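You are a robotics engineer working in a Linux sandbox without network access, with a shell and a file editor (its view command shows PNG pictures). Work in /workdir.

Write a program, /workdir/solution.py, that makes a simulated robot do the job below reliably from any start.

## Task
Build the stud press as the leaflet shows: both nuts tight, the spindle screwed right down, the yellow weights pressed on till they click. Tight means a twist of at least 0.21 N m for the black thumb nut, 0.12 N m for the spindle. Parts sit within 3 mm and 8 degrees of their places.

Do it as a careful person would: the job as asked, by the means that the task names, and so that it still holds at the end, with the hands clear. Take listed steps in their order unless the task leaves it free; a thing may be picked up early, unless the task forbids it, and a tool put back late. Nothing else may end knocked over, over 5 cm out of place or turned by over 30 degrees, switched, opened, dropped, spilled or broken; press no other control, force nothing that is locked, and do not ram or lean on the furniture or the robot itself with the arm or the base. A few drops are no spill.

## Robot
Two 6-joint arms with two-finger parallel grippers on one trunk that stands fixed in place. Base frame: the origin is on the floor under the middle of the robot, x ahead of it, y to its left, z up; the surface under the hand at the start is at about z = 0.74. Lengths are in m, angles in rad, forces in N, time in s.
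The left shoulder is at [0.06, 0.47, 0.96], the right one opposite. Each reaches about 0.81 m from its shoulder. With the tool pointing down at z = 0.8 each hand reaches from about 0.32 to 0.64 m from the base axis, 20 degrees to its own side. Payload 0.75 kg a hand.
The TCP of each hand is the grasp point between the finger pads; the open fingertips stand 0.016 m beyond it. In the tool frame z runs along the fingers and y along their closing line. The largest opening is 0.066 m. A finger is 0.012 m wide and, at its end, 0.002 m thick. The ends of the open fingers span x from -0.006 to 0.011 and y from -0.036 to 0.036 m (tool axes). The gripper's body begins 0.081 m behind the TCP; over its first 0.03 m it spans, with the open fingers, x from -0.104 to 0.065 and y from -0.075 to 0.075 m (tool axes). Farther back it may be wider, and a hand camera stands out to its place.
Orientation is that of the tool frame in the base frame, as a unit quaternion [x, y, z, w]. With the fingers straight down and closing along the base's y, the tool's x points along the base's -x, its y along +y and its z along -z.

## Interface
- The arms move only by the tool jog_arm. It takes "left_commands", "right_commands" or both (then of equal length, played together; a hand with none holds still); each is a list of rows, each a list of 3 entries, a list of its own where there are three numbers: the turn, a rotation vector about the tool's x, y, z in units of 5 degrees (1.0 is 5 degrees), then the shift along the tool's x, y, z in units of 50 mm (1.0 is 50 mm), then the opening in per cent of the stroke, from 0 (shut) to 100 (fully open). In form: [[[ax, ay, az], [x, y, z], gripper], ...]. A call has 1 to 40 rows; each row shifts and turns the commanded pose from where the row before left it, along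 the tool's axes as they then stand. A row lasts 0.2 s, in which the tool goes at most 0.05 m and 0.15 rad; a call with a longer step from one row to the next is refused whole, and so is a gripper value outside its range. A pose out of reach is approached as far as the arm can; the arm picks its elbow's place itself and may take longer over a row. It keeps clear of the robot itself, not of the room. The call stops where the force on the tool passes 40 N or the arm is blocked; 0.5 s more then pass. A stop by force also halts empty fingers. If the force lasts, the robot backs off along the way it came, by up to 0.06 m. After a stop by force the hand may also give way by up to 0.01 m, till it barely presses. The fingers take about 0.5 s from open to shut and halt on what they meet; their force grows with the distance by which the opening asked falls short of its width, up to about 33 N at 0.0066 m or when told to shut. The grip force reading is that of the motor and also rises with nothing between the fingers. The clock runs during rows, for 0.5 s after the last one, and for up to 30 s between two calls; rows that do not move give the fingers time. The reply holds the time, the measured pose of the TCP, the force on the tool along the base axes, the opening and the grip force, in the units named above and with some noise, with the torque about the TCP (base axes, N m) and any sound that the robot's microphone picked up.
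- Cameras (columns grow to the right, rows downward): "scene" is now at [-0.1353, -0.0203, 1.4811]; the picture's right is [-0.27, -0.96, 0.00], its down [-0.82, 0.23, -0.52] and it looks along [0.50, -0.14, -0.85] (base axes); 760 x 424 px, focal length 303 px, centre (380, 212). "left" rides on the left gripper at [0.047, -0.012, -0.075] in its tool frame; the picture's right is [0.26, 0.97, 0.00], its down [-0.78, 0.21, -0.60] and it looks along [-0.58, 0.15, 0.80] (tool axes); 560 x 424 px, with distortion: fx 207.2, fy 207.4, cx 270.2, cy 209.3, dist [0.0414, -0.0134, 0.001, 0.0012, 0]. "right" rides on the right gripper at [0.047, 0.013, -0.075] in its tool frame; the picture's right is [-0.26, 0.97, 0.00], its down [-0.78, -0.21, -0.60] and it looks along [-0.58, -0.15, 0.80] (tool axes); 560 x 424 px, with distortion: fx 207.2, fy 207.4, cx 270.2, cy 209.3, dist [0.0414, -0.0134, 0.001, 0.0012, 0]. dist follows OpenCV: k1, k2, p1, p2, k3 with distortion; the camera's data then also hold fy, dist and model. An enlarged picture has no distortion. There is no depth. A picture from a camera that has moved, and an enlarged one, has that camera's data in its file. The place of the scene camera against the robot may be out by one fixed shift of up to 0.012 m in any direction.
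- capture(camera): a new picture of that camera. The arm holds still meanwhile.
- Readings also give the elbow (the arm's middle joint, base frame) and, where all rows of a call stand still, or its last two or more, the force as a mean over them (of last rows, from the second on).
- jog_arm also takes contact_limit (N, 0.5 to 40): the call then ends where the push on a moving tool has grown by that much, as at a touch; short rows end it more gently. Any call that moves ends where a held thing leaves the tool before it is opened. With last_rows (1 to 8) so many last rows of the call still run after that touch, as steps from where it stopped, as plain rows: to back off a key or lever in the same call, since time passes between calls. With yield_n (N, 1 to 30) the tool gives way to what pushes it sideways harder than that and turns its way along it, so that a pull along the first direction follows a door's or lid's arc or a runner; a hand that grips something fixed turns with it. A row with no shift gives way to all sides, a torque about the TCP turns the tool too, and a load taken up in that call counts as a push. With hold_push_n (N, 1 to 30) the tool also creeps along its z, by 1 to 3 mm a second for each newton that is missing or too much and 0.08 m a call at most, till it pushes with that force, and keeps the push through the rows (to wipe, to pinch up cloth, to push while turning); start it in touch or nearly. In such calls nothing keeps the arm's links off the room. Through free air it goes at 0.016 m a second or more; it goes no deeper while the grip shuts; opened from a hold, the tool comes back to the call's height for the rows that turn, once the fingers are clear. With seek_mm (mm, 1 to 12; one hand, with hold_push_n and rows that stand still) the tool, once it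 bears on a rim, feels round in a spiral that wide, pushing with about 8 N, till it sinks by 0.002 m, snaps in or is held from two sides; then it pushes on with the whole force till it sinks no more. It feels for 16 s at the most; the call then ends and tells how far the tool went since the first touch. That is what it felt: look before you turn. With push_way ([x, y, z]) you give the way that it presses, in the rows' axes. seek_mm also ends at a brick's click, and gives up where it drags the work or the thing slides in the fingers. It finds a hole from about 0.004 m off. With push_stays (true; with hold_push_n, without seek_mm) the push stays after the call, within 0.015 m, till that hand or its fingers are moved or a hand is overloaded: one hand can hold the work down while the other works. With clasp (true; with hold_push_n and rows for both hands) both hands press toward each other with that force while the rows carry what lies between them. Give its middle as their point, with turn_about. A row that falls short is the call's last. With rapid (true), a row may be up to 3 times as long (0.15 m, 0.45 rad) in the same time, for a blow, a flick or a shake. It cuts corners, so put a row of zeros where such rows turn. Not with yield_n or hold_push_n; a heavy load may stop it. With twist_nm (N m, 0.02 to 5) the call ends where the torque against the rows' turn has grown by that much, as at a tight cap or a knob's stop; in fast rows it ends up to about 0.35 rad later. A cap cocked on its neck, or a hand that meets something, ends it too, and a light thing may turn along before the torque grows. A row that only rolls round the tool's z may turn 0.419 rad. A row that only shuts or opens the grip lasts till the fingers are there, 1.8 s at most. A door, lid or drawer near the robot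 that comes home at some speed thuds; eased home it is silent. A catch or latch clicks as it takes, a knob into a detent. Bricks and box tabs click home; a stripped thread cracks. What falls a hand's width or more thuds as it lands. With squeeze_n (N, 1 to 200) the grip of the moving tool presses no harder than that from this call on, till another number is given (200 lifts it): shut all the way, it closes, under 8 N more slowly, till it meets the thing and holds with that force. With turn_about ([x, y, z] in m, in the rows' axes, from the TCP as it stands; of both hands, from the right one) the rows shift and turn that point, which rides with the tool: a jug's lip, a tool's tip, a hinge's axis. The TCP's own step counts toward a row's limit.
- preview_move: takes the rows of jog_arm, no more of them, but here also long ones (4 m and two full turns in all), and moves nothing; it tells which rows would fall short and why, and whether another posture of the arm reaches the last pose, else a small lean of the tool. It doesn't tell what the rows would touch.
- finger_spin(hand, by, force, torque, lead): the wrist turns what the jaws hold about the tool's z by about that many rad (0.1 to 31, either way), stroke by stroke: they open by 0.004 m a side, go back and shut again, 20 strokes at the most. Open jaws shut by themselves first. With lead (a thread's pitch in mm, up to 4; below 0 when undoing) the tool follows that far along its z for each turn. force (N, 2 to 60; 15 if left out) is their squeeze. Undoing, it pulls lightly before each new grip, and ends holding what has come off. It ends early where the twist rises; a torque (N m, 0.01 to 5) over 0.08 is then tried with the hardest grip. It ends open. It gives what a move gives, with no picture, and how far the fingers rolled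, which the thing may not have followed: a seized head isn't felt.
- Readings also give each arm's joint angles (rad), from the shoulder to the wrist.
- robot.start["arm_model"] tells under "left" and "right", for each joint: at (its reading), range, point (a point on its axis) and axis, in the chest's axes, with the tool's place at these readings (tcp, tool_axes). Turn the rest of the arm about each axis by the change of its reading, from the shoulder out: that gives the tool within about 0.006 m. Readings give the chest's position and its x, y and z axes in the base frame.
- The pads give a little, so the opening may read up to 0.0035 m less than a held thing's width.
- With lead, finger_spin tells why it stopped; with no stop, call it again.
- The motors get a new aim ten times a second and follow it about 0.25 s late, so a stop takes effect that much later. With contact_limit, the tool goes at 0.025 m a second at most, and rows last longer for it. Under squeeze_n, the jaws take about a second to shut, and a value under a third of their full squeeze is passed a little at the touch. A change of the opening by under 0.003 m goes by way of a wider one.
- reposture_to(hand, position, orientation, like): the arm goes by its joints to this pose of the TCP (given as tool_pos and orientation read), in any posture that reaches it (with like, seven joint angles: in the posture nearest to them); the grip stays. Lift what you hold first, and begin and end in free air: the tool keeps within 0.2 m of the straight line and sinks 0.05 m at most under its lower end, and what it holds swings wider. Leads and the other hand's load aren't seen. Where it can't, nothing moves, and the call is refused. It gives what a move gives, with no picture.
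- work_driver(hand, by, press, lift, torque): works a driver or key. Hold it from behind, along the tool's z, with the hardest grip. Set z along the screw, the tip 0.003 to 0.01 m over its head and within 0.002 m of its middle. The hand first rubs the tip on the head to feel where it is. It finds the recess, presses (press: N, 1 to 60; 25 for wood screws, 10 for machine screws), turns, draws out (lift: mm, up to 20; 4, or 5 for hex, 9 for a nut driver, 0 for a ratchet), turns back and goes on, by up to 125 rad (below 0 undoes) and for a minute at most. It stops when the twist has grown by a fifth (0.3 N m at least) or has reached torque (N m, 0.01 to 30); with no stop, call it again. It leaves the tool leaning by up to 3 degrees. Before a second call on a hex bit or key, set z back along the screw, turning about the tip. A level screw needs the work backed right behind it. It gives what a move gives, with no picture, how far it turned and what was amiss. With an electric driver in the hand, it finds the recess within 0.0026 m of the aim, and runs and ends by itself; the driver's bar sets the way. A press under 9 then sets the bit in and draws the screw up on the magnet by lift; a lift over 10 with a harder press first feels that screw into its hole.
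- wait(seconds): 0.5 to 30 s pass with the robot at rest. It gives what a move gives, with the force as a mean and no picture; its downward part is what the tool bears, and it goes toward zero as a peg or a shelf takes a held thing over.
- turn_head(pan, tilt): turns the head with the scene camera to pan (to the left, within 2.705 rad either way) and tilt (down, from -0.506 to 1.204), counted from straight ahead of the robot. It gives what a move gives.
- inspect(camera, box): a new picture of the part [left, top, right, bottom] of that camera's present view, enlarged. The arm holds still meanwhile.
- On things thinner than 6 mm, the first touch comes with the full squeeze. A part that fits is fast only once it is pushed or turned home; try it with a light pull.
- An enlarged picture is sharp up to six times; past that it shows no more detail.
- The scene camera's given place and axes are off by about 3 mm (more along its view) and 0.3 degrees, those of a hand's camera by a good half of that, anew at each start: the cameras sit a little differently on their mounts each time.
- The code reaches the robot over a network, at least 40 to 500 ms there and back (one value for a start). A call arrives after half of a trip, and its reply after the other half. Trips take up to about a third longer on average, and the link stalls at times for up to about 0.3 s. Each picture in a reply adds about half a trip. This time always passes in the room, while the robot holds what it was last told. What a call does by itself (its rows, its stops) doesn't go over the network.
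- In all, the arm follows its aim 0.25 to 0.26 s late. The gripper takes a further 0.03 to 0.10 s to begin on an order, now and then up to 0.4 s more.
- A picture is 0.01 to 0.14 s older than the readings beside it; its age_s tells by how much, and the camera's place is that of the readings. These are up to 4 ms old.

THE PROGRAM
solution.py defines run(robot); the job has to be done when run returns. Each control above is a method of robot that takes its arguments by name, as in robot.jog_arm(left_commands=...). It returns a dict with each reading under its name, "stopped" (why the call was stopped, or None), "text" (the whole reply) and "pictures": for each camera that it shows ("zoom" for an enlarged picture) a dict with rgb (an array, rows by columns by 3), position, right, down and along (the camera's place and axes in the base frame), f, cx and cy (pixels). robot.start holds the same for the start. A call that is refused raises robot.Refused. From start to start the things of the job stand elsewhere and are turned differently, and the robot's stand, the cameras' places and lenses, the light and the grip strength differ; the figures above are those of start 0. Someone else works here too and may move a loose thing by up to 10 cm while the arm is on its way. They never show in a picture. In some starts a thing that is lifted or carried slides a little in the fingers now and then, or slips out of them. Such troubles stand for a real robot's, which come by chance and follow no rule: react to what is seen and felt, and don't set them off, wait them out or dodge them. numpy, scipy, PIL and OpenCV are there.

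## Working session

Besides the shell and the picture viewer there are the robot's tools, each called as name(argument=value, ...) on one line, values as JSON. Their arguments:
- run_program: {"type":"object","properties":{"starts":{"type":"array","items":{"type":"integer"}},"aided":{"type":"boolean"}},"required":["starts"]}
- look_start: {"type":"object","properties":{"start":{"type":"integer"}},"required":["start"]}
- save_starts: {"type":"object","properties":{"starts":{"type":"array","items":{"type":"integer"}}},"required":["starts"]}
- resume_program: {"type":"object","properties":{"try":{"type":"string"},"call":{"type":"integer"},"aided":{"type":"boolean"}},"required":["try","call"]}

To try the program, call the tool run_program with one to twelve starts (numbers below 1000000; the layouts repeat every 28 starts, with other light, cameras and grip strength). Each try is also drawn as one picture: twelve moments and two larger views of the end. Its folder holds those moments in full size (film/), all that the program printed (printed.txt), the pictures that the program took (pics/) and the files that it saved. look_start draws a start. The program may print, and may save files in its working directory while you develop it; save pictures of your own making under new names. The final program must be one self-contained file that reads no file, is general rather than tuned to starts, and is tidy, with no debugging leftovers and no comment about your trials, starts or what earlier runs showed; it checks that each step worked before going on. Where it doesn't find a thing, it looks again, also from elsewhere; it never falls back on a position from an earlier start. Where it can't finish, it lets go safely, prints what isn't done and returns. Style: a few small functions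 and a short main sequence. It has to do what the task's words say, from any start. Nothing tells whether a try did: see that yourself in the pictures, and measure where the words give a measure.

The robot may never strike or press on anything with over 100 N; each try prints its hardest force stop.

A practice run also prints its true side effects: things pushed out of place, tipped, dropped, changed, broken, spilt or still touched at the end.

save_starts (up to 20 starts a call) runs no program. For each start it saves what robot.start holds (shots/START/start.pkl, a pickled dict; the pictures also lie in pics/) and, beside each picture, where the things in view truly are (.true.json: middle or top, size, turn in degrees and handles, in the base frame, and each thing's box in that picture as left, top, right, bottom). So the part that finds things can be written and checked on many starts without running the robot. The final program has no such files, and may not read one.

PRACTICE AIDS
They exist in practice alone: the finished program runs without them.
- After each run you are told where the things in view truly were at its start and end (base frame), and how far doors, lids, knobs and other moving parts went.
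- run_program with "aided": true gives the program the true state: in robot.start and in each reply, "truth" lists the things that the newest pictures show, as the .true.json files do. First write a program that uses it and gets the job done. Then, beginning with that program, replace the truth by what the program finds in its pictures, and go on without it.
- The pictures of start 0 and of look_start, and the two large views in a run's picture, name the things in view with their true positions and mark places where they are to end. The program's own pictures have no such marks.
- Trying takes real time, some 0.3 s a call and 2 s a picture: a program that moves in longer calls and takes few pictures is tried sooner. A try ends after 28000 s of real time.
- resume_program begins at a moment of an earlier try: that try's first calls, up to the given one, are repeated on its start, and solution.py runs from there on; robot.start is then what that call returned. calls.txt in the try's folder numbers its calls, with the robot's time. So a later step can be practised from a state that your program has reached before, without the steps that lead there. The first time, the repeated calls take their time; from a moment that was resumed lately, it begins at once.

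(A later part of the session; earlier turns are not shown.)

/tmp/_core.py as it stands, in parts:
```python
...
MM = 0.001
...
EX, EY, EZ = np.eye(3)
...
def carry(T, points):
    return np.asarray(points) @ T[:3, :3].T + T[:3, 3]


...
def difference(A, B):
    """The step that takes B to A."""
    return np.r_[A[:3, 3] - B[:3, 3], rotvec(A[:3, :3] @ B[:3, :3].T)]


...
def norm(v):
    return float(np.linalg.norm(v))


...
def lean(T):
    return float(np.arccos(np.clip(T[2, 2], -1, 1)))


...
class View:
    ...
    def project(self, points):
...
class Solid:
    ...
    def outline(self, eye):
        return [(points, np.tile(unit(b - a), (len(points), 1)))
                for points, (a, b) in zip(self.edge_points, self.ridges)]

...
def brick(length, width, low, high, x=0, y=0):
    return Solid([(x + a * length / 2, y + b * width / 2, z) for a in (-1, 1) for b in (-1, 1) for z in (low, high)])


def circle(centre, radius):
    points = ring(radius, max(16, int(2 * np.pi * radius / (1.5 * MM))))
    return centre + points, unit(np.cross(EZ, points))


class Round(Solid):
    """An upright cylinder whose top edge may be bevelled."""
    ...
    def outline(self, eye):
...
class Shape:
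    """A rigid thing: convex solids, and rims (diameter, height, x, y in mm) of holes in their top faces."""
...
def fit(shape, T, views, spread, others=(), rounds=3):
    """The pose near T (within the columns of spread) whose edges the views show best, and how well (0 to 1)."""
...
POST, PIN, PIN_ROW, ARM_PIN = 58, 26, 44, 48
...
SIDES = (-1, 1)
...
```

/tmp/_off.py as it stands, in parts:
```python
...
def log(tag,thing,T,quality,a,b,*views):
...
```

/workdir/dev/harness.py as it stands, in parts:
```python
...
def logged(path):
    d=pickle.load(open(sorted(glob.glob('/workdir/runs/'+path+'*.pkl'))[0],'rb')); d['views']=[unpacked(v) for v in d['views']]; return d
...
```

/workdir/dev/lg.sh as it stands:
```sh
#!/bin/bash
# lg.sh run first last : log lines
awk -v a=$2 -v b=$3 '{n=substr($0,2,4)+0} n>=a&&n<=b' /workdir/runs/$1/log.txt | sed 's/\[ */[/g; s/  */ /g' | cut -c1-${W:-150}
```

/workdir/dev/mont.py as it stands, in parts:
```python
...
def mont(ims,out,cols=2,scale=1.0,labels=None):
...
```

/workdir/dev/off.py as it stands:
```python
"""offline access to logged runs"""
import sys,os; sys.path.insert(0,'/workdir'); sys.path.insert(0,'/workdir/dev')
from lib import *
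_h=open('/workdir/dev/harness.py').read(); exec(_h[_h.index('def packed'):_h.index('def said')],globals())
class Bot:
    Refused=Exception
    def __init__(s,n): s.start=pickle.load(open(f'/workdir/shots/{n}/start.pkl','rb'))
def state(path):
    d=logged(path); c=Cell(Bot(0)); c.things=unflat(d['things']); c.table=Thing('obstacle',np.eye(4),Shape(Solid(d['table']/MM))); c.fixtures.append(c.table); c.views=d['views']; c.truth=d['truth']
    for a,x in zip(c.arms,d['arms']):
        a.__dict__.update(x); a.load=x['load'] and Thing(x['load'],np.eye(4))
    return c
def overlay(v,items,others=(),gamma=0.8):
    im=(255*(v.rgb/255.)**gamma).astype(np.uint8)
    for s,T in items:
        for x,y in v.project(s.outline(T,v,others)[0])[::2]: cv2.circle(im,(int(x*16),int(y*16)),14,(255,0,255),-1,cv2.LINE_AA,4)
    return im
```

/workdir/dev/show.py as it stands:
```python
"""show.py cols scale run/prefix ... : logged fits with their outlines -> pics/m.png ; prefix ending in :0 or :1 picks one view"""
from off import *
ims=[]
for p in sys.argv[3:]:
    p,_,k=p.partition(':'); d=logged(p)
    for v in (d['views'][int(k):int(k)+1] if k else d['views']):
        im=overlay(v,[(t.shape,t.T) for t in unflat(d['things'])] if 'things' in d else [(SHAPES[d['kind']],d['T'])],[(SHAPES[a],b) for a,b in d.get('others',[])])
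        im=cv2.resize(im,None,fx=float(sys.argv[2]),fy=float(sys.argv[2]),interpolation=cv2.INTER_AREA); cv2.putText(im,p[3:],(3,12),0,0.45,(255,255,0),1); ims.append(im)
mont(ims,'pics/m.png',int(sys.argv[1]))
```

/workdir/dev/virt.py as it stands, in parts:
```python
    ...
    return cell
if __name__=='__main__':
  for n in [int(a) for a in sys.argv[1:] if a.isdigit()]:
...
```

```bash
cd /workdir && for s in 1 12 3 8 10 13; do echo == $s; grep -n "spindle" runs/032_start$s/log.txt | grep -E "pick|check_load|TROUBLE|measure" | head -14 | sed 's/\[ */[/g; s/  */ /g' | cut -c1-150; done
```

```text
== 1
304:[907 1524] > pick L spindle@[486, 490, 754]/93 hold-7~3w8
305:[912 1547] measure spindle [486.1 489.6 753. ] lean 90.5 d [-0.3 -0.2 -0.9] [-1.2 -2.8 0.3] q 0.50
306:[916 1552] measure spindle [486. 489.6 752.8] lean 90.6 d [-0.1 0. -0.3] [-0.2 0.1 -0. ] q 0.46
307:[924 1559] measure spindle [486.7 489.8 752.7] lean 90.6 d [0.7 0.2 -0.1] [0.1 0.1 0. ] q 0.47
309:[927 1562] check_load spindle [483.5 489.1 791.9] lean 90.5 d [-0. 0.1 -1.2] [-0. -0.4 0.1] q 0.52
310:[930 1578] check_load spindle [311.3 207.2 783. ] lean 90.0 d [0.2 0.1 -0.3] [0.5 -0.6 -0. ] q 0.48
311:[938 1588] measure spindle [308.7 212.8 750.9] lean 93.3 d [-1.1 0.5 0.2] [3.1 1.4 0.7] q 0.38
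312:[938 1588] > pick L spindle@[309, 213, 751]/93 hold-52~0w12
313:[941 1596] measure spindle [308.4 212.4 751.6] lean 93.8 d [-0.2 -0.4 0.7] [-0.1 1. 0.2] q 0.39
314:[944 1599] measure spindle [309.1 212.2 749.9] lean 89.9 d [0.7 -0.2 -1.7] [-3.2 -2.4 -1.1] q 0.39
315:[949 1604] measure spindle [309.2 212. 749.9] lean 89.9 d [0.1 -0.2 0. ] [0. -0. 0.] q 0.41
316:[953 1613] check_load spindle [281.1 0.4 891.9] lean 7.2 d [15. 3.4 3. ] [2.2 -7.3 -0.3] q 0.60
319:[957 1618] check_load spindle [270.2 -1.8 890.2] lean 0.6 d [0. 0.1 -0. ] [0.1 0. 0. ] q 0.63
323:[968 1629] check_load spindle [271.3 -3.8 884.8] lean 0.5 d [0.1 0.1 -0. ] [0. 0. 0.] q 0.63
== 12
287:[849 1185] > pick L spindle@[496, 423, 748]/83 hold52~0w12
288:[852 1192] measure spindle [501.5 425.7 749. ] lean 88.7 d [5.1 3.1 0.8] [4.7 -2.9 -0.4] q 0.45
289:[852 1192] TROUBLE pick Trouble("the spindle can't be taken as planned")
297:[865 1204] > pick L spindle@[502, 426, 749]/89 hold90~0w12
298:[868 1218] measure spindle [502.1 425.5 752. ] lean 91.6 d [0.6 -0.2 3. ] [2.2 -2.7 -0.5] q 0.53
299:[872 1221] measure spindle [502.4 424.9 752. ] lean 90.7 d [0.2 -0.6 0.1] [-0.4 1.4 -0.1] q 0.58
300:[879 1226] measure spindle [502. 424.7 752.1] lean 90.4 d [-0.4 -0.2 0. ] [-0.3 0.2 0.4] q 0.60
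302:[882 1228] check_load spindle [500.2 425.2 795.7] lean 90.5 d [-0.1 0.1 0.2] [0.1 -0.1 -0. ] q 0.61
303:[885 1242] check_load spindle [267.4 131.7 787.2] lean 97.7 d [-0.1 0.1 7. ] [-6.5 3.6 -0.2] q 0.58
304:[893 1250] measure spindle [270.3 129.9 751.2] lean 91.4 d [-0.7 0.6 0.5] [-2.2 -1. -0.2] q 0.56
305:[893 1250] > pick L spindle@[270, 130, 751]/91 hold-52~0w12
306:[896 1259] measure spindle [270. 130. 752.8] lean 91.7 d [-0.2 0.2 1.6] [-0.9 -1. 0. ] q 0.45
307:[899 1262] measure spindle [269.9 129.9 752.8] lean 91.3 d [-0.2 -0.1 -0.1] [0.4 -0.1 0.1] q 0.39
308:[905 1266] measure spindle [269.6 130.2 752.7] lean 91.4 d [-0.3 0.3 -0. ] [-0.1 0. -0.5] q 0.38
== 3
330:[967 1357] > pick L spindle@[434, 307, 749]/88 hold-52~0w12
331:[970 1365] measure spindle [432.7 306.7 749.5] lean 88.4 d [-1.4 0.1 0.7] [-0.1 0.2 -0.7] q 0.51
332:[973 1368] measure spindle [432.5 306.5 749.4] lean 88.1 d [-0.2 -0.2 -0. ] [0.3 0. -0.2] q 0.53
333:[978 1371] measure spindle [431.6 306.2 749.4] lean 88.0 d [-0.9 -0.3 -0. ] [0.1 0. -0.6] q 0.58
334:[982 1382] check_load spindle [311.6 36.5 888.9] lean 0.4 d [0.2 -1. 0.3] [-0.2 -0.3 -0. ] q 0.58
340:[995 1394] measure spindle [311.9 34.9 872. ] lean 0.3 d [-0.3 -0.1 -1. ] [-0.1 -0.3 0.5] q 0.50
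343:[998 1402] measure spindle [311.9 35.6 873.8] lean 0.0 d [0. -0.4 1.8] [0. 0. -2.5] q 0.47
347:[1009 1415] measure spindle [312.3 34.8 870.6] lean 0.0 d [0.8 -0.4 0.1] [0. 0. -0.1] q 0.41
351:[1022 1432] measure spindle [312.1 34.6 867.2] lean 0.0 d [-0.2 -0.2 -0. ] [0. 0. 0.3] q 0.43
355:[1036 1449] measure spindle [312.3 34.4 863.5] lean 0.0 d [0.2 -0.1 -0.2] [0. 0. 0.2] q 0.42
359:[1046 1464] measure spindle [312.3 34.4 860.2] lean 0.0 d [0.1 -0. -0.3] [0. 0. 0.4] q 0.44
363:[1058 1479] measure spindle [312.2 34.3 856.6] lean 0.0 d [-0.1 -0.2 -0.3] [0. 0. 0.3] q 0.46
367:[1068 1492] measure spindle [312.2 34.1 852.9] lean 0.0 d [-0. -0.1 -0.4] [0. 0. -0.1] q 0.45
371:[1079 1506] measure spindle [312.1 34.3 849.3] lean 0.0 d [-0.1 0. -0.4] [0. 0. 0.2] q 0.45
== 8
307:[913 1242] > pick L spindle@[532, 272, 750]/89 hold-90~0w12
308:[917 1258] measure spindle [534.2 268.9 748. ] lean 89.9 d [2.5 -3.2 -1.7] [1.8 1.7 3.5] q 0.42
309:[921 1262] measure spindle [533.7 268.9 748.1] lean 89.0 d [-0.5 0. 0.1] [0.3 -0.9 -0.2] q 0.42
310:[931 1269] measure spindle [533.2 268.6 748.1] lean 88.5 d [-0.5 -0.3 -0. ] [0.2 -0.5 0.3] q 0.38
312:[934 1271] check_load spindle [530.6 268. 789.8] lean 88.3 d [-0.4 -0.1 -0.5] [0.3 -0.9 -0.1] q 0.40
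313:[937 1292] check_load spindle [382.7 299.9 781.3] lean 90.0 d [0. 0.1 0.3] [0. 0.2 -0.1] q 0.33
314:[945 1299] measure spindle [380.9 300.5 749.6] lean 90.9 d [0.5 -0.6 -1.1] [2.8 0.9 0.1] q 0.43
315:[945 1299] > pick L spindle@[381, 301, 750]/91 hold-52~0w12
316:[948 1303] measure spindle [379.4 300.5 750.6] lean 90.9 d [-1.4 -0. 1. ] [-0.9 -0.1 0.3] q 0.42
317:[951 1306] measure spindle [379.6 300.6 750.6] lean 90.6 d [0.2 0.1 -0. ] [0.2 -0.3 -0.4] q 0.37
318:[955 1308] measure spindle [379.4 300.4 750.6] lean 90.3 d [-0.2 -0.2 0. ] [0. -0.2 0.1] q 0.42
319:[959 1318] check_load spindle [343.6 4.7 884.4] lean 0.6 d [-0.7 -0.4 0.2] [-0.5 0.7 0. ] q 0.51
325:[972 1328] measure spindle [344.5 2.2 871.9] lean 0.3 d [0.2 -0.4 -1.2] [0.1 0.3 0.7] q 0.51
328:[975 1335] measure spindle [344.2 1.8 872.6] lean 0.0 d [-1.1 -1. 0.7] [0. 0. 2.] q 0.43
== 10
487:[1431 1709] > pick L spindle@[621, 311, 750]/88 hold45~0w12
488:[1435 1725] measure spindle [624.4 311.7 749.4] lean 88.5 d [3.2 1. -0.1] [-0. -0.9 0.7] q 0.50
489:[1439 1728] measure spindle [623.9 312.2 749.9] lean 89.0 d [-0.4 0.5 0.4] [-0.6 -0.1 -0.5] q 0.45
490:[1445 1732] measure spindle [624.7 312.1 750. ] lean 88.5 d [0.8 -0.1 0.2] [0.2 0.4 -0.2] q 0.47
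491:[1449 1741] check_load spindle [353.9 7.4 885. ] lean 1.5 d [1.3 0.8 0.4] [0.7 -0.9 -0.2] q 0.51
495:[1458 1747] check_load spindle [351.4 8.2 882.9] lean 0.6 d [0.4 -0. -0.1] [-0. -0.4 0. ] q 0.52
501:[1472 1758] measure spindle [350.5 7.3 871.5] lean 0.2 d [-0.1 0.4 -1.6] [-0.2 -0. -0.5] q 0.54
504:[1475 1764] measure spindle [351. 7.2 872.9] lean 0.0 d [-0.2 0. 1.4] [0. 0. 0.] q 0.47
508:[1487 1777] measure spindle [350.4 6.8 870.4] lean 0.0 d [0.4 -0.4 0.8] [0. 0. -0.8] q 0.48
512:[1496 1789] measure spindle [350.3 7. 867. ] lean 0.0 d [-0.1 0.1 -0.1] [0. 0. -0.3] q 0.49
516:[1507 1803] measure spindle [350.1 7. 862.9] lean 0.0 d [-0.2 0. -0.5] [0. 0. -0.1] q 0.50
520:[1519 1818] measure spindle [350.3 6.8 859.9] lean 0.0 d [0.1 -0. 0.3] [0. 0. 0.] q 0.48
524:[1529 1830] measure spindle [350.3 6.8 856.3] lean 0.0 d [0. 0. -0.5] [0. 0. -0.] q 0.48
528:[1540 1844] measure spindle [350.2 6.9 853. ] lean 0.0 d [-0.1 0. 0.1] [0. 0. -0.1] q 0.50
== 13
323:[904 1440] > pick L spindle@[481, 332, 745] hold-7~0w22
324:[907 1449] measure spindle [479.9 330.6 746.1] lean 0.7 d [-0.7 -1.4 1.2] [-1. 0.4 -0.4] q 0.45
325:[910 1452] measure spindle [479.7 330.2 746.6] lean 0.7 d [-0.2 -0.4 0.4] [-0.1 0.1 0.2] q 0.48
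326:[916 1457] measure spindle [479. 330. 746.7] lean 0.9 d [-0.7 -0.3 0.1] [-0.1 0.3 0.1] q 0.48
327:[920 1465] check_load spindle [322.2 -0.3 887.7] lean 0.5 d [0.1 0.7 -0.1] [0.5 -0.2 0.1] q 0.43
333:[933 1478] measure spindle [323.9 0.4 872.9] lean 0.7 d [0.4 0.3 -0.1] [-0.1 -0.7 -0.3] q 0.45
336:[936 1487] measure spindle [323. 0.5 873. ] lean 0.0 d [-0.7 -0.1 0.1] [0. 0. -0.2] q 0.48
340:[946 1501] measure spindle [323.3 0. 869.1] lean 0.0 d [-0.3 -0. 0.1] [0. 0. 0.9] q 0.46
344:[958 1518] measure spindle [323.2 0.1 865.5] lean 0.0 d [-0. -0. -0.3] [0. 0. -0.3] q 0.46
348:[968 1533] measure spindle [323.4 0. 862.2] lean 0.0 d [0.1 -0.1 -0.2] [0. 0. 0.2] q 0.46
352:[978 1548] measure spindle [323.1 0.1 858.4] lean 0.0 d [-0.2 -0. -0.2] [0. 0. -0.3] q 0.45
356:[991 1567] measure spindle [323.3 0.1 855. ] lean 0.0 d [0.2 -0.1 0.2] [0. 0. 0.3] q 0.45
360:[1001 1583] measure spindle [323.2 0.2 851.4] lean 0.0 d [-0. 0.1 -0.3] [0. 0. -0.3] q 0.45
364:[1011 1598] measure spindle [323.2 0.7 847.8] lean 0.0 d [0.4 -0.1 -0.5] [0. 0. 0.3] q 0.38
```

```bash
cd /workdir && ./py dev/show.py 2 1.0 032_start1/v0953_check:1 032_start3/v0982_check:1 032_start12/v0909_check:1 032_start8/v0959_check:1 2>&1 | tail -3; dev/lg.sh 032_start1 953 1010 | head -40; dev/lg.sh 032_start12 905 960 | head -30
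```

```text
[953 1613] check_load spindle [281.1 0.4 891.9] lean 7.2 d [15. 3.4 3. ] [2.2 -7.3 -0.3] q 0.60
[954 1613] align bed [268.7 -3.4 741. ] lean 0.3 d [0.4 -0.2 1. ] [-0.2 0.3 0.1] q 0.47
[954 1613] sight cross bar [269.2 -3.5 861. ] lean 0.0 d [-0. -0. 0.] [0. 0. -0.] q 0.46
[957 1618] check_load spindle [270.2 -1.8 890.2] lean 0.6 d [0. 0.1 -0. ] [0.1 0. 0. ] q 0.63
[958 1618] align bed [268.4 -3.1 740.8] lean 0.2 d [-0.3 0.3 0.8] [-0. 0.2 0.1] q 0.46
[958 1618] sight cross bar [268.9 -3.2 861.1] lean 0.0 d [-0. -0. 0.] [0. 0. -0.] q 0.44
[965 1628] peck 32.0 False [-0.1 -0.2 29.9] [-0.1 -0.1 0.2] F [-1.9 4. 2.8] T [10. 90. 0.] gap 10.7 
[968 1629] check_load spindle [271.3 -3.8 884.8] lean 0.5 d [0.1 0.1 -0. ] [0. 0. 0.] q 0.63
[969 1629] align bed [269.1 -2.5 740.2] lean 0.2 d [0.7 0.6 0.2] [0.1 0.1 0.2] q 0.50
[969 1629] sight cross bar [269.7 -2.6 861. ] lean 0.0 d [0. 0. -0.] [0. 0. -0.] q 0.49
[973 1635] peck 32.0 False [-0.3 -0.4 30.5] [0.5 0.7 0.1] F [-3.4 6.2 3.9] T [30. 80. 20.] gap 10.7 
[976 1636] check_load spindle [270.5 -1.6 883.2] lean 0.3 d [0.1 0.1 0. ] [0.1 0. 0. ] q 0.62
[977 1636] align bed [269.2 -2.7 740.4] lean 0.2 d [0. -0.2 0.4] [0.1 0.1 0.1] q 0.49
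[977 1636] sight cross bar [269.7 -2.7 861. ] lean 0.0 d [0. 0. -0.] [0. 0. -0.] q 0.48
[988 1650] peck 32.0 False [-0.6 0.8 30.5] [0.8 -0.3 0.9] F [-1.8 3.6 4.1] T [10. 120. -40.] gap 10.7 
[991 1651] check_load spindle [270.4 -2.5 883. ] lean 0.2 d [-0. 0. -0.] [0. -0. 0.] q 0.62
[992 1651] align bed [270.4 -2.2 739.8] lean 0.6 d [1.2 0.5 -0.2] [0.4 -0.4 -0. ] q 0.46
[992 1651] sight cross bar [271.1 -2.2 860.9] lean 0.0 d [0.2 0. -0.1] [0. 0. -0.1] q 0.50
[999 1660] peck 32.0 False [-0.2 -0.6 30.9] [0.4 -0. -0.2] F [-2. 4.5 4.4] T [-20. 120. 40.] gap 10.7 
[1002 1661] check_load spindle [271.7 -2.9 882.9] lean 0.3 d [0. 0. 0.] [0. 0. 0.] q 0.63
[1003 1661] align bed [269.2 -2.6 740.3] lean 0.2 d [-1.2 -0.4 0.3] [0.2 0. 0. ] q 0.49
[1003 1661] sight cross bar [269.9 -2.6 860.9] lean 0.0 d [-0.1 0. 0. ] [0. 0. -0.] q 0.48
[1006 1665] check_load spindle [270.4 -0.4 889.7] lean 0.3 d [0.1 0. 0. ] [0.1 0. -0. ] q 0.63
[1007 1665] align bed [268.9 -2.6 740.5] lean 0.1 d [-0.3 -0.1 0.5] [0. 0.1 -0.1] q 0.49
[1007 1665] sight cross bar [269.7 -2.7 860.9] lean 0.0 d [0.1 -0. -0. ] [0. 0. -0.] q 0.49
[905 1266] measure spindle [269.6 130.2 752.7] lean 91.4 d [-0.3 0.3 -0. ] [-0.1 0. -0.5] q 0.38
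[909 1274] check_load spindle [320.3 -5.6 886.9] lean 6.2 d [12.3 3.9 2.1] [1.5 -6.8 -0.4] q 0.63
[910 1274] align bed [312.9 -8.5 741.7] lean 0.6 d [0.9 -0.3 1.7] [0.2 -0.6 0.6] q 0.50
[910 1274] sight cross bar [313. -8.9 861. ] lean 0.0 d [0. -0. 0.] [0. 0. -0.] q 0.55
[913 1276] check_load spindle [312.9 -7.5 888.8] lean 0.5 d [0. 0.1 -0. ] [-0. 0. 0.1] q 0.63
[914 1276] align bed [313. -8.1 740.8] lean 0.6 d [0.1 0.4 0.8] [0.1 -0.6 -0.3] q 0.50
[914 1276] sight cross bar [313.1 -8.4 861. ] lean 0.0 d [-0. 0. 0.] [0. 0. 0.1] q 0.53
[924 1285] peck 32.0 False [0.6 -0.4 32.3] [0. -0.3 0.1] F [-2.6 4.4 2.7] T [-50. 0. 30.] gap 11.0 
[927 1286] check_load spindle [311.7 -8. 882.9] lean 0.6 d [0.2 0. 0. ] [-0.1 -0.1 0. ] q 0.61
[928 1286] align bed [312.8 -8. 739.7] lean 0.0 d [-0.2 0.1 -0.3] [0. 0. 0.] q 0.51
[928 1286] sight cross bar [312.9 -8.3 861. ] lean 0.0 d [0. 0. -0.] [0. 0. 0.] q 0.51
[934 1292] peck 32.0 False [0.4 -0.1 33.1] [0.3 -0.1 -0.1] F [-1.6 4. 4.4] T [30. 70. -20.] gap 11.0 
[937 1293] check_load spindle [313.5 -8.3 881.5] lean 0.4 d [0.1 0. 0. ] [-0.1 -0. 0. ] q 0.62
[938 1293] align bed [313.2 -8.4 740.8] lean 0.6 d [0.4 -0.4 0.8] [-0. -0.6 -0.4] q 0.54
[938 1293] sight cross bar [313.6 -9. 860.9] lean 0.0 d [0.3 -0.4 -0.1] [0. 0. 0.] q 0.54
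[946 1300] peck 32.0 False [0.7 -0.5 32.4] [0.2 -0.1 0.9] F [-1.6 3.6 4.2] T [-20. 10. -30.] gap 11.0 
[949 1301] check_load spindle [312. -8.9 881.9] lean 0.7 d [0.2 -0. 0. ] [-0.2 -0.1 0. ] q 0.62
[950 1301] align bed [312.9 -7.9 741.1] lean 0.6 d [-0.2 0.4 1.1] [0.1 -0.5 0.2] q 0.45
[950 1301] sight cross bar [313.4 -8.6 860.8] lean 0.0 d [0. 0. -0.] [0. 0. -0.1] q 0.49
[957 1308] peck 32.0 False [1.2 -0.3 32.3] [0.1 -1.1 -0.3] F [-2.2 5.9 3.8] T [-60. 30. 30.] gap 11.0 
[960 1309] check_load spindle [312.6 -8.4 883.5] lean 0.7 d [0.1 -0. 0. ] [-0.1 -0. 0. ] q 0.63
```

View /workdir/pics/m.png

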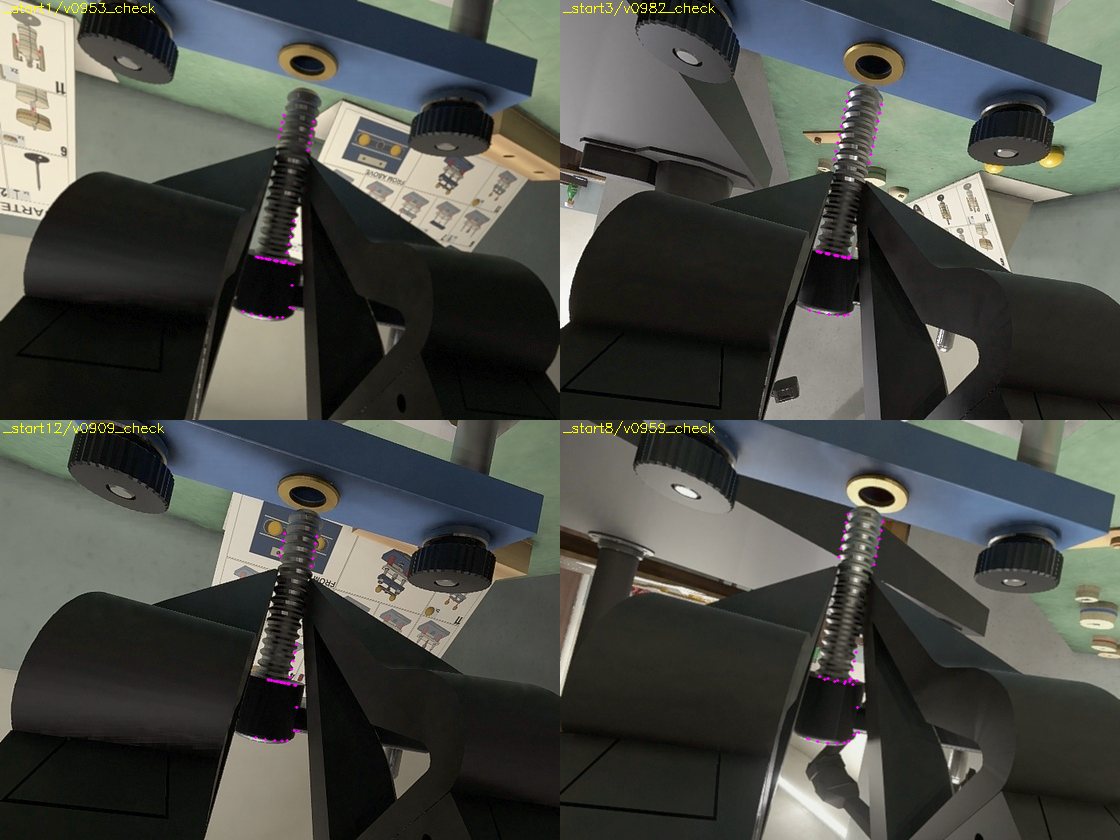

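```bash
cd /workdir && ls runs | tail -30 | tr '\n' ' '; echo; grep -h "check_load" runs/03[012]_*/log.txt | wc -l; python3 - <<'E'
import glob,re,numpy as np
for f in sorted(glob.glob('/workdir/runs/03[012]_*/log.txt')):
    for l in open(f):
        if 'check_load' in l and ' d [' in l:
            m=re.search(r'd \[(.*?)\] \[(.*?)\] q (\S+)',l); d=np.array(m[1].split(),float); a=np.array(m[2].split(),float)
            if np.linalg.norm(d)>2.2 or np.linalg.norm(a)>4: print(f.split('/')[3],re.sub(' +',' ',l.strip())[:140])
E
```

```text
029_start2 029_start3 029_start4 029_start5 029_start6 029_start7 030_start0 030_start1 030_start11 030_start13 030_start4 030_start6 030_start8 030_start9 031_start0 031_start1 031_start10 031_start12 031_start2 031_start3 031_start5 031_start7 032_start1 032_start10 032_start12 032_start13 032_start3 032_start4 032_start6 032_start8 
878
030_start0 [ 223 326] check_load anvil [325.7 2.4 754.3] lean 5.0 d [1.3 0.6 0.3] [ 2.2 -4.8 0.2] q 0.61
030_start0 [ 352 482] check_load anvil [322.5 4.7 773.2] lean 0.7 d [ 0.2 -0.2 3.1] [ 0.2 0.5 -0. ] q 0.63
030_start0 [ 399 541] check_load anvil [324.5 4.2 773.9] lean 1.1 d [ 0.3 -0.2 2.8] [ 0.2 0.5 -0. ] q 0.63
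030_start1 [ 232 435] check_load anvil [266.9 6.8 774.7] lean 0.6 d [ 0.2 -0.1 3.2] [ 0.4 0.1 -0. ] q 0.66
030_start1 [ 282 514] check_load anvil [267.3 7.1 771.5] lean 1.3 d [ 0. -0.3 2.6] [ 0.1 0.5 -0. ] q 0.63
030_start1 [ 297 535] check_load anvil [268.3 2.3 751.1] lean 0.5 d [-0.2 0.1 -2.7] [-0.2 0.1 0. ] q 0.65
030_start1 [ 300 541] check_load anvil [279.4 142.8 759.8] lean 1.7 d [ 0.6 -0.2 2.5] [ 0.2 -0.9 -0. ] q 0.66
030_start1 [ 335 594] check_load anvil [266.7 4.6 772.7] lean 0.8 d [ 0.1 -0.1 2.8] [ 0.4 0.2 -0. ] q 0.66
030_start1 [ 382 666] check_load anvil [268.2 4.5 771.8] lean 0.7 d [ 0. -0.3 3. ] [0.1 0.4 0. ] q 0.66
030_start1 [ 406 695] check_load anvil [268.4 1.7 751. ] lean 0.2 d [-0. 0.2 -2.9] [-0. -0.3 -0. ] q 0.67
030_start1 [ 409 701] check_load anvil [279. 143.2 758.9] lean 1.5 d [ 0.2 -0.2 2.7] [ 0.3 -0.1 0. ] q 0.67
030_start1 [ 443 755] check_load anvil [265. 5.2 771.4] lean 0.7 d [ 0.1 -0.1 3. ] [0.3 0.2 0. ] q 0.65
030_start1 [ 549 889] check_load anvil [270.3 -0.7 778.3] lean 0.2 d [0.1 0. 3.2] [0.5 0.2 0.1] q 0.70
030_start13 [ 482 738] check_load punch [322.5 6.8 826.4] lean 6.9 d [-2.7 0.3 -1. ] [0.7 6.2 0. ] q 0.46
030_start13 [ 489 750] check_load punch [236.1 128. 779.6] lean 83.6 d [ 1. 0.9 -2.5] [ 3.3 -5.4 -0.8] q 0.49
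030_start13 [ 522 810] check_load punch [319.7 3.4 829.8] lean 7.6 d [-3. 0.3 -0.9] [ 0.7 6.4 -0. ] q 0.46
030_start13 [ 561 883] check_load punch [319.3 4. 828.9] lean 7.4 d [-3.1 0.3 -0.9] [ 0.7 6.6 -0. ] q 0.46
030_start13 [ 603 956] check_load punch [321.5 5.3 829. ] lean 6.8 d [-2.9 0.3 -1. ] [0.6 6.4 0. ] q 0.43
030_start13 [ 648 1029] check_load punch [322.2 4.2 829.7] lean 6.7 d [-2.8 0.3 -0.9] [0.6 6.2 0. ] q 0.45
030_start13 [ 767 1220] check_load washer [314. 55.7 894.1] lean 6.2 d [ 0.1 -0.4 -0.4] [-4.7 -2.1 0.2] q 0.61
030_start4 [ 606 976] check_load cross bar [350.3 11.8 905.3] lean 0.6 d [ 0. 0. -7.1] [-0. 0.2 0. ] q 0.58
030_start6 [ 68 162] check_load spindle [428.6 212.6 782.8] lean 61.7 d [ 5.1 2. -7.1] [ 5. -4.6 1. ] q 0.40
030_start6 [ 843 1081] check_load punch [351.4 5. 835.7] lean 2.5 d [ 1.6 -1.4 -2.2] [-1.4 -2.1 0. ] q 0.63
030_start6 [1240 1621] check_load spindle [357.7 9.3 888.9] lean 5.6 d [12.2 6. 2.7] [ 3.3 -5.6 -0.1] q 0.55
030_start8 [ 448 610] check_load punch [324.7 -6.1 828.4] lean 1.3 d [ 1.5 -0.5 -2.3] [-0.5 -1. -0. ] q 0.55
030_start8 [ 925 1296] check_load spindle [332.3 -1.8 888.2] lean 4.0 d [10.2 5.4 1.7] [ 2. -4.7 -0.4] q 0.61
030_start9 [ 490 792] check_load punch [317.3 4.4 828.1] lean 0.6 d [ 0.7 -0.2 -2.9] [ 0.1 -0.5 -0. ] q 0.62
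030_start9 [ 905 1476] check_load spindle [416.3 301.2 786.8] lean 97.5 d [-0. -0.3 8.4] [-7.5 0.2 -0.1] q 0.59
030_start9 [ 930 1515] check_load spindle [329.1 6.2 886. ] lean 1.9 d [6.6 0.2 0.6] [ 0.3 -2.4 -0.5] q 0.68
030_start9 [1110 1705] check_load spindle [327. 6.8 885.1] lean 2.0 d [ 7.3 -2.1 0.7] [-1.3 -2.6 0. ] q 0.64
031_start12 [ 370 530] check_load ram plate [342.6 0.3 906.7] lean 1.6 d [-0.1 -0.1 -3.9] [ 0.9 0.3 -0.1] q 0.60
031_start12 [ 567 738] check_load cross bar [311. -6.6 862.1] lean 0.3 d [-0.1 0.1 -4.2] [ 0.1 -0. 0.1] q 0.64
031_start12 [ 570 744] check_load cross bar [320.8 161.8 761.5] lean 7.8 d [ 2.2 -0.1 -0.8] [-0.1 -8.3 -0.3] q 0.63
031_start2 [ 669 1013] check_load washer [289.6 -80.4 900.5] lean 4.2 d [ 0. -0.1 -1. ] [-1.2 -4.5 0. ] q 0.53
031_start3 [ 754 1047] check_load washer [372. 26.5 891.7] lean 11.8 d [-0.3 0.2 -1.4] [12.5 2.5 -0.2] q 0.42
031_start5 [ 435 714] check_load punch [293.7 5.1 831.5] lean 5.8 d [-3.3 -0.4 -0.7] [-1.1 5.4 0.2] q 0.49
031_start5 [ 539 864] check_load washer [297.1 63.2 905.2] lean 6.0 d [ 0.4 -0.3 1.7] [-5.3 -3.3 -0. ] q 0.53
032_start1 [ 953 1613] check_load spindle [281.1 0.4 891.9] lean 7.2 d [15. 3.4 3. ] [ 2.2 -7.3 -0.3] q 0.60
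032_start1 [1291 1982] check_load spindle [276.1 -1.9 887.2] lean 1.9 d [9.3 2.1 1.2] [ 0.6 -2.9 -0.1] q 0.59
032_start1 [1432 2120] check_load spindle [287.3 158.1 787.3] lean 89.6 d [-0.7 -0.3 5. ] [-0.4 0.7 -0.4] q 0.48
032_start1 [1465 2172] check_load spindle [275.2 -1.7 886.3] lean 3.0 d [10.5 2.2 1.6] [ 0.7 -4.1 -0.2] q 0.59
032_start1 [1606 2309] check_load spindle [285.7 159. 784.1] lean 90.1 d [-0.4 -0.6 4. ] [-0.4 0.9 0.1] q 0.45
032_start1 [1638 2358] check_load spindle [275.9 -1.4 888. ] lean 2.5 d [10.4 2.3 1.4] [ 0.5 -3.8 -0.2] q 0.61
032_start12 [ 885 1242] check_load spindle [267.4 131.7 787.2] lean 97.7 d [-0.1 0.1 7. ] [-6.5 3.6 -0.2] q 0.58
032_start12 [ 909 1274] check_load spindle [320.3 -5.6 886.9] lean 6.2 d [12.3 3.9 2.1] [ 1.5 -6.8 -0.4] q 0.63
032_start12 [1057 1379] check_load spindle [255.8 110. 786.8] lean 90.0 d [-0.6 -0.2 3.7] [-0.6 0.3 -1.2] q 0.45
032_start12 [1106 1436] check_load spindle [317.4 -7.3 884.1] lean 1.9 d [6.3 1.7 0.4] [-0.2 -1.9 -0. ] q 0.57
032_start12 [1280 1584] check_load spindle [320.5 -5.8 886.1] lean 5.7 d [12.5 4. 2.3] [ 1.5 -6.2 -0.3] q 0.62
032_start12 [1497 1758] check_load spindle [318.6 -6.1 881.3] lean 0.7 d [4.9 1.2 0.1] [-1. -0.8 0. ] q 0.59
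032_start13 [ 534 882] check_load washer [312.9 55.8 898.8] lean 5.9 d [ 0. -0.4 -0.4] [-5.2 -2.4 0.1] q 0.61
032_start13 [ 538 887] check_load washer [314.7 55.8 904.6] lean 6.1 d [-0.2 0.4 -0.4] [ 5. 3.7 -0. ] q 0.63
032_start13 [ 542 891] check_load washer [313.3 57.6 904.5] lean 6.7 d [ 0.1 -0.4 0.4] [-5.9 -2.6 0.1] q 0.62
032_start3 [ 123 186] check_load ram plate [ 298.5 -160.8 758.4] lean 2.9 d [ 0.3 -0.6 -5. ] [ 1.8 1.1 -0.1] q 0.76
032_start3 [ 336 461] check_load spring [363. 26.7 896.1] lean 2.3 d [ 0.3 -1.1 -3. ] [-1.3 -0.8 0. ] q 0.62
032_start3 [ 839 1172] check_load nut [369. 28.1 899.1] lean 0.5 d [ 0. -0. -2.3] [ 0. -0.3 0. ] q 0.55
032_start4 [ 260 454] check_load fence [368.8 -11.7 775.6] lean 1.4 d [-0.1 0.2 -3.5] [ 0.7 -0.1 -0. ] q 0.62
032_start4 [ 615 1028] check_load cross bar [292.6 3. 907.7] lean 0.8 d [-0. 0.3 -3.9] [-0.1 0.1 -0.1] q 0.51
032_start6 [ 99 233] check_load spindle [428.5 213.3 781.4] lean 65.0 d [ 3.6 1.5 -5.3] [ 2.5 -2.5 0.5] q 0.48
032_start6 [ 336 559] check_load fence [681.9 -80. 770.4] lean 7.5 d [-0.4 -0.8 -5.4] [-6. 4.1 0.1] q 0.68
```

```bash
cd /workdir && cat > dev/t_spin.py <<'E'
from off import *
import re
np.set_printoptions(precision=1,suppress=True,linewidth=190)
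def firsts(kind):
    out=[]
    for f in sorted(glob.glob('/workdir/runs/03[012]_*/log.txt')):
        fresh=False
        for l in open(f):
            if '> pick' in l: fresh=(' '+kind+'@') in l; hold=l.split()[-1]
            if fresh and 'check_load '+kind in l:
                out.append((f.split('/')[3]+'/v%04d_check'%int(l[1:5]),hold)); fresh=False
    return out
if __name__=='__main__':
    ims=[]
    for p,h in firsts('spindle'):
        d=logged(p)
        if lean(d['T0'])>0.3 or '52' not in h and '45' not in h: continue
        print(p,h)
        if len(ims)>=12: continue
        v=d['views'][1]; T=d['T0']
        S=Shape(Round(9,0,3),Round(12,2,56.5,sunk=True),Round(21.5,56.5,74.5,bevel=1))
        c=v.project(carry(T,EZ*0.008)); k=4
        x0,y0=int(c[0]-35),int(c[1]-35)
        im=cv2.resize(v.rgb[max(y0,0):y0+70,x0:x0+70],None,fx=k,fy=k,interpolation=cv2.INTER_CUBIC)
        for x,y in v.project(S.outline(T,v)[0]): cv2.circle(im,(int((x-x0+.5)*k),int((y-max(y0,0)+.5)*k)),1,(255,0,255),-1)
        cv2.putText(im,p[:16],(3,12),0,0.45,(255,255,0),1); ims.append(cv2.resize(im,(280,280)))
    mont(ims,'pics/m.png',4)
E
./py dev/t_spin.py 2>&1 | tail -30 | tr '\n' ';'
```

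```text
030_start11/v1007_check hold-52~0w12;030_start6/v1240_check hold-52~0w12;030_start6/v1303_check hold-52~0w12;030_start8/v0925_check hold-52~0w12;030_start9/v0930_check hold-52~0w12;030_start9/v1110_check hold-52~0w12;031_start0/v0985_check hold52~0w12;031_start2/v1012_check hold-52~0w12;031_start7/v0983_check hold-52~0w12;032_start1/v0953_check hold-52~0w12;032_start1/v1126_check hold-52~0w12;032_start1/v1291_check hold-52~0w12;032_start1/v1465_check hold-52~0w12;032_start1/v1638_check hold-52~0w12;032_start10/v1449_check hold45~0w12;032_start12/v0909_check hold-52~0w12;032_start12/v1095_check hold-52~0w12;032_start12/v1280_check hold-52~0w12;032_start12/v1463_check hold-52~0w12;032_start12/v1636_check hold-52~0w12;032_start3/v0982_check hold-52~0w12;032_start8/v0959_check hold-52~0w12;
```

View /workdir/pics/m.png

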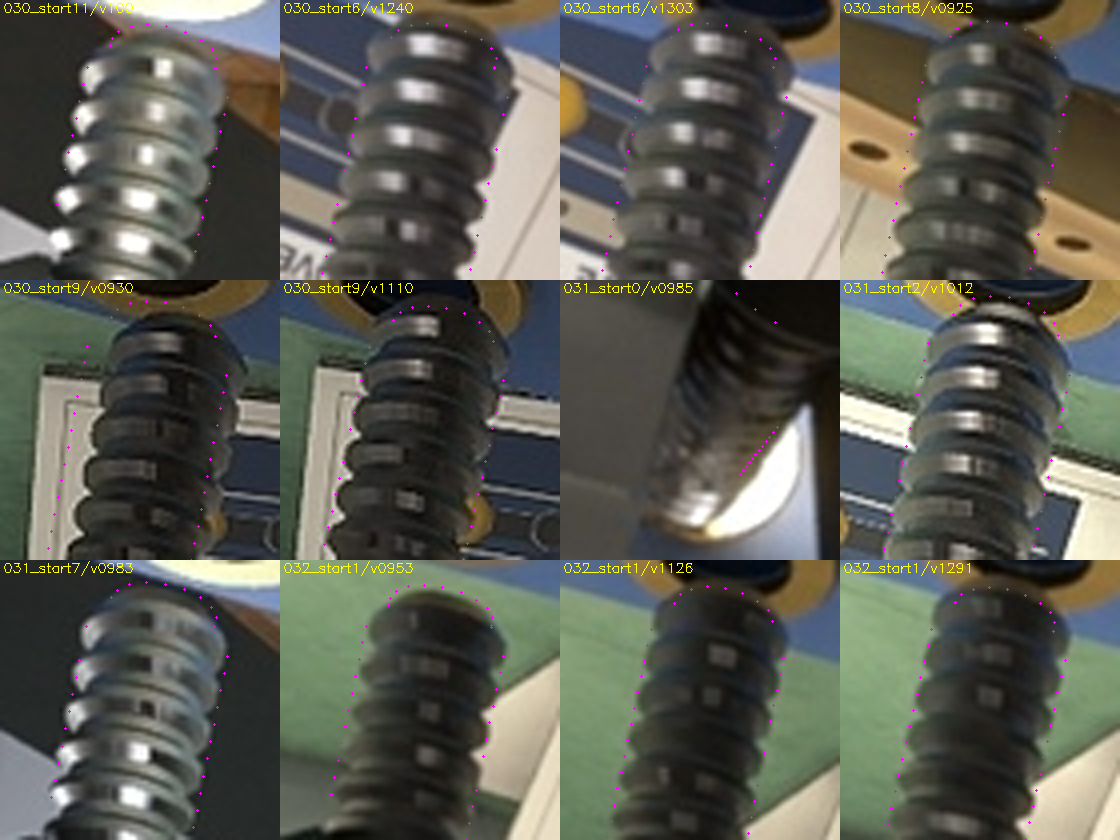

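```bash
cd /workdir && cat > dev/t_spin2.py <<'E'
from t_spin import *
def model(dia):
    return Shape(brick(115, 12, 63.5, 71), Round(21.5, 56.5, 74.5, bevel=1), Round(dia, 1.5, 56.5, sunk=True), Round(9, 0, 3), *[Round(5.8, 71, 82.5, s * ARM_PIN, bevel=1.5) for s in SIDES])
for p,h in firsts('spindle'):
    d=logged(p)
    if lean(d['T0'])>0.3 or 'w12' not in h: continue
    T=d['T0']; s=d['spread']; line=p[:17].ljust(17)
    for dia in (12,11.2):
        S=model(dia)
        for sp in (s*[0.4,1,0.4,1,0.4,1],s,3.5*s):
            U,q=fit(S,T,d['views'],sp); e=difference(U,T)
            line+=' |%5.1f%5.1f%5.1f %.2f'%(*(e[:3]/MM),q)
    print(line)
E
./py dev/t_spin2.py 2>&1 | tail -30
```

```text
030_start11/v1007 | -0.4 -0.1  0.2 0.47 | -3.3 -2.4 -0.4 0.47 | -2.1 -1.5  0.4 0.43 | -0.0 -0.0  0.1 0.38 | -2.0 -1.2  0.4 0.39 | -0.2  0.1  0.1 0.39
030_start6/v1240_ |  0.3  0.0 -0.1 0.38 |  0.4  0.1  0.5 0.42 | 12.7  6.1  2.8 0.56 | -0.1  0.1 -0.0 0.37 | -0.6 -0.1  0.3 0.39 | -0.5  0.2  0.4 0.41
030_start6/v1303_ | -0.3 -0.1 -0.6 0.39 | -1.9 -0.7 -0.3 0.41 |  9.6  4.3  1.8 0.49 |  0.2 -0.1 -0.4 0.38 | -2.3 -0.9 -0.1 0.40 |  6.0  3.8  1.2 0.40
030_start8/v0925_ |  0.0  0.2 -0.2 0.38 | -0.2  0.1 -0.1 0.45 | 13.7  7.4  2.5 0.53 |  0.0 -0.1 -0.2 0.39 | -0.1 -0.1 -0.1 0.45 | -0.0 -0.2 -0.0 0.45
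030_start9/v0930_ |  0.5 -0.0  0.3 0.50 | -0.7  0.3 -0.2 0.41 |  3.4  1.1  0.5 0.62 |  0.4  0.2  0.3 0.49 |  0.9  0.1  0.4 0.55 |  1.0  1.3  0.3 0.56
030_start9/v1110_ |  0.7 -0.1  0.3 0.54 | -1.4  0.4 -0.4 0.48 | -1.6  0.3 -0.4 0.52 | -0.8  0.3  0.1 0.46 | -1.5  0.3 -0.4 0.50 | -1.7  0.0 -0.4 0.51
031_start0/v0985_ | -0.0  0.1  0.0 0.45 | -0.9 -0.1  0.0 0.45 | -1.9 -0.4  0.1 0.45 |  0.0  0.1  0.0 0.45 | -0.7 -0.1  0.0 0.44 | -1.4 -0.3  0.1 0.44
031_start2/v1012_ |  0.3 -0.0  0.4 0.65 |  3.1  0.2  0.4 0.58 |  9.2  0.5  1.0 0.55 |  0.3 -0.2  0.4 0.61 |  3.3 -0.1  0.4 0.60 |  0.7 -0.4 -0.0 0.48
031_start7/v0983_ | -0.4 -0.1  0.3 0.50 | -1.3 -0.9  0.4 0.47 | -0.5 -0.2  0.3 0.51 |  0.4  0.3  0.1 0.42 |  0.6  0.4  0.0 0.44 |  0.6  0.6  0.0 0.44
032_start1/v0953_ |  0.6  0.1  0.1 0.36 |  0.5  0.2  0.2 0.43 |  0.5  0.4  0.2 0.44 |  0.4  0.2  0.2 0.40 |  0.4  0.2  0.2 0.46 |  0.3  0.4  0.2 0.47
032_start1/v1126_ |  0.2  0.1  0.5 0.46 | -1.4 -0.2  0.0 0.32 | -1.7 -0.3 -0.3 0.36 |  0.1  0.0  0.5 0.52 | -1.8 -0.3  0.2 0.46 | -2.0 -0.5 -0.3 0.47
032_start1/v1291_ |  0.5  0.1 -0.4 0.41 | -1.4 -0.3 -0.2 0.39 | -2.2 -0.7 -0.2 0.41 |  0.4  0.0 -0.4 0.43 | -2.2 -0.4 -0.2 0.45 | -2.5 -0.7 -0.1 0.45
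032_start1/v1465_ | -0.4 -0.2 -0.5 0.41 | -1.9 -0.3 -0.1 0.41 | -1.9 -0.7 -0.1 0.43 | -0.5 -0.2 -0.5 0.43 | -2.0 -0.4 -0.1 0.46 | -2.1 -0.7 -0.1 0.48
032_start1/v1638_ | -0.0  0.0  0.5 0.38 |  0.1  0.1  0.1 0.37 | -0.6 -0.2  0.0 0.39 |  0.2 -0.0 -0.5 0.42 | -1.7 -0.3 -0.1 0.42 | -0.0 -0.1  0.1 0.44
032_start10/v1449 |  1.2  0.6  0.3 0.51 |  1.6  1.0  0.4 0.51 |  1.9  1.2  0.4 0.51 |  1.1  0.8  0.4 0.51 |  1.4  1.0  0.5 0.51 |  1.9  1.2  0.4 0.51
032_start12/v0909 |  0.5  0.1  0.0 0.42 |  2.8  0.8  0.2 0.47 |  2.9  1.0  0.2 0.51 |  0.2 -0.0 -0.1 0.46 |  2.8  0.7  0.2 0.48 |  3.0  0.7  0.2 0.51
032_start12/v1095 | -0.5 -0.1  0.2 0.50 | -0.4 -0.1 -0.0 0.46 | -0.3 -0.1 -0.1 0.48 |  0.0 -0.1 -0.2 0.42 | -0.2 -0.2 -0.1 0.42 | -0.3 -0.6 -0.1 0.45
032_start12/v1280 |  0.6  0.2  0.4 0.45 |  1.0  0.4  0.2 0.49 | 13.1  4.1  2.4 0.61 |  0.5 -0.0  0.3 0.45 |  1.0  0.2  0.2 0.46 |  1.0 -0.0  0.3 0.51
032_start12/v1463 | -1.1 -0.3  0.2 0.50 | -0.8 -0.2 -0.2 0.47 | -1.1 -0.4 -0.1 0.49 | -0.3 -0.2 -0.3 0.44 | -1.0 -0.4 -0.1 0.45 | -0.8 -0.8 -0.1 0.45
032_start12/v1636 |  0.7  0.2  0.4 0.58 |  3.2  1.1  0.4 0.52 |  6.1  2.0  0.5 0.60 |  0.6  0.1  0.4 0.58 |  1.3  0.2  0.4 0.56 |  0.9  0.1  0.4 0.57
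032_start3/v0982_ |  0.0  0.2  0.2 0.53 |  0.1 -1.9  0.3 0.59 |  1.0 -8.7  0.6 0.55 |  0.2  0.4  0.2 0.59 |  0.2 -1.9  0.3 0.58 |  0.6 -2.3  0.3 0.60
032_start8/v0959_ | -0.9 -0.6  0.3 0.52 | -1.1 -0.8  0.3 0.53 | -1.1 -0.8  0.3 0.52 | -0.9 -0.6  0.3 0.44 | -1.1 -0.8  0.3 0.44 | -1.3 -0.7  0.3 0.44
```

```bash
cd /workdir && dev/lg.sh 031_start5 400 470 | head -30; for r in 031_start0 032_start13 032_start3; do grep -E "punch" runs/$r/log.txt | grep -E "pick|check_load" | sed 's/\[ */[/g; s/  */ /g' | cut -c1-130 | head -8; done; ./py dev/show.py 2 0.8 031_start5/v0435_check:1 030_start13/v0522_check:1 2>&1 | tail -3
```

```text
[406 651] measure punch [453.4 30.7 750.9] lean 89.6 d [0.2 0.1 0.1] [-0.1 -0.1 0. ] q 0.55
[407 653] > set_down L [[L hold15~0w22 0.3328] [L hold-15~0w22 0.3431] [L hold7~0w22 0.3433]] []
[409 653] check_load punch [452.6 31.1 791.8] lean 90.2 d [0.2 -0.1 -0.2] [-0. 0. 0.] q 0.49
[412 676] check_load punch [286.1 154.3 784. ] lean 89.4 d [-0.2 -0.3 -0.3] [0.6 -0.3 -0.1] q 0.40
[420 684] measure punch [284.9 154.4 750.9] lean 89.2 d [-0.3 0. -0.1] [0.7 -0.4 -0.4] q 0.44
[420 684] > pick L punch@[285, 154, 751]/89 hold-52~0w22
[423 697] measure punch [284.8 154.1 748.7] lean 89.3 d [-0.1 -0.3 -2.2] [-0.1 0.1 -0.1] q 0.39
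[426 700] measure punch [284.8 154.1 748.7] lean 89.8 d [-0. 0. -0.] [-0.4 0.2 0.1] q 0.39
[431 704] measure punch [283.9 154.3 748.7] lean 89.7 d [-0.9 0.2 -0. ] [0.1 -0. 0. ] q 0.37
[435 714] check_load punch [293.7 5.1 831.5] lean 5.8 d [-3.3 -0.4 -0.7] [-1.1 5.4 0.2] q 0.49
[436 714] align bed [296.2 4.5 741.2] lean 0.8 d [-0.7 -1.2 1.2] [-0.1 -0.8 0.2] q 0.50
[436 714] sight ram plate [296.4 4.1 811. ] lean 0.0 d [-0.1 -0. 0. ] [0. 0. 0.] q 0.58
[440 726] check_load punch [297.4 5.1 833.2] lean 2.8 d [1.1 1. 0.9] [-1.3 2.6 -0.1] q 0.54
[441 726] align bed [298.4 5.9 739.4] lean 0.3 d [2.3 1.3 -0.6] [0.2 0.3 0.1] q 0.56
[441 726] sight ram plate [298.7 5.5 811.1] lean 0.0 d [0.1 0.1 0. ] [0. 0. 0.] q 0.62
[451 737] peck 30.0 True [-0.6 0.5 27. ] [0.4 0.4 -0.1] F [-2.8 4. 1.4] T [-10. -40. -10.] gap 20.7 
[452 738] home 3.0 [0.8 0.1 3.6] [0.2 0.1 0.1] F [0.2 0.3 1.2] T [80. 60. 0.] gap 20.7 False
[457 742] align bed [298.8 6.3 740.4] lean 0.2 d [0.4 0.4 0.4] [0.2 -0.1 -0.7] q 0.51
[457 742] measure punch [298.3 5.7 792.3] lean 0.2 d [-0.3 0.1 -0.8] [0.1 0.2 0. ] q 0.47
[457 742] DONE step7:punch cpu 163 real 700
[457 742] > do_step step8:cross bar
[457 742] > pick R cross bar@[460, -131, 740] hold0~0w32
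[461 758] measure cross bar [459.3 -131.1 740. ] lean 0.0 d [-0.2 -0. 0. ] [0. 0. 0.] q 0.46
[465 761] measure cross bar [459.6 -130.9 740. ] lean 0.0 d [0.2 0.2 0. ] [0. 0. 0.1] q 0.41
[514 647] > pick L punch@[515, 253, 750]/88 hold45~0w22
[531 675] check_load punch [315.8 0. 828.3] lean 0.7 d [-0.2 -0.2 -0.6] [-0.3 -0.1 -0. ] q 0.42
[424 684] > pick L punch@[448, 233, 750]/87 hold-52~0w22
[442 728] check_load punch [322.9 0.8 829.5] lean 1.4 d [2. 0. -0.3] [-0.1 -1.7 -0.1] q 0.49
[52 76] > pick L punch@[270, 132, 752] hold0~0w22
[67 123] check_load punch [270.5 131.9 797.7] lean 0.9 d [0.1 0.1 0.1] [0.2 -0.1 0. ] q 0.44
[70 126] check_load punch [341. 202.5 768. ] lean 0.6 d [-0.2 0. -0.2] [-0. 0.3 0. ] q 0.44
[517 685] > pick L punch@[341, 199, 740] hold0~0w22
[535 721] check_load punch [310.2 36. 830.6] lean 0.6 d [-0.1 0.1 -0.1] [0. 0.1 0. ] q 0.40
```

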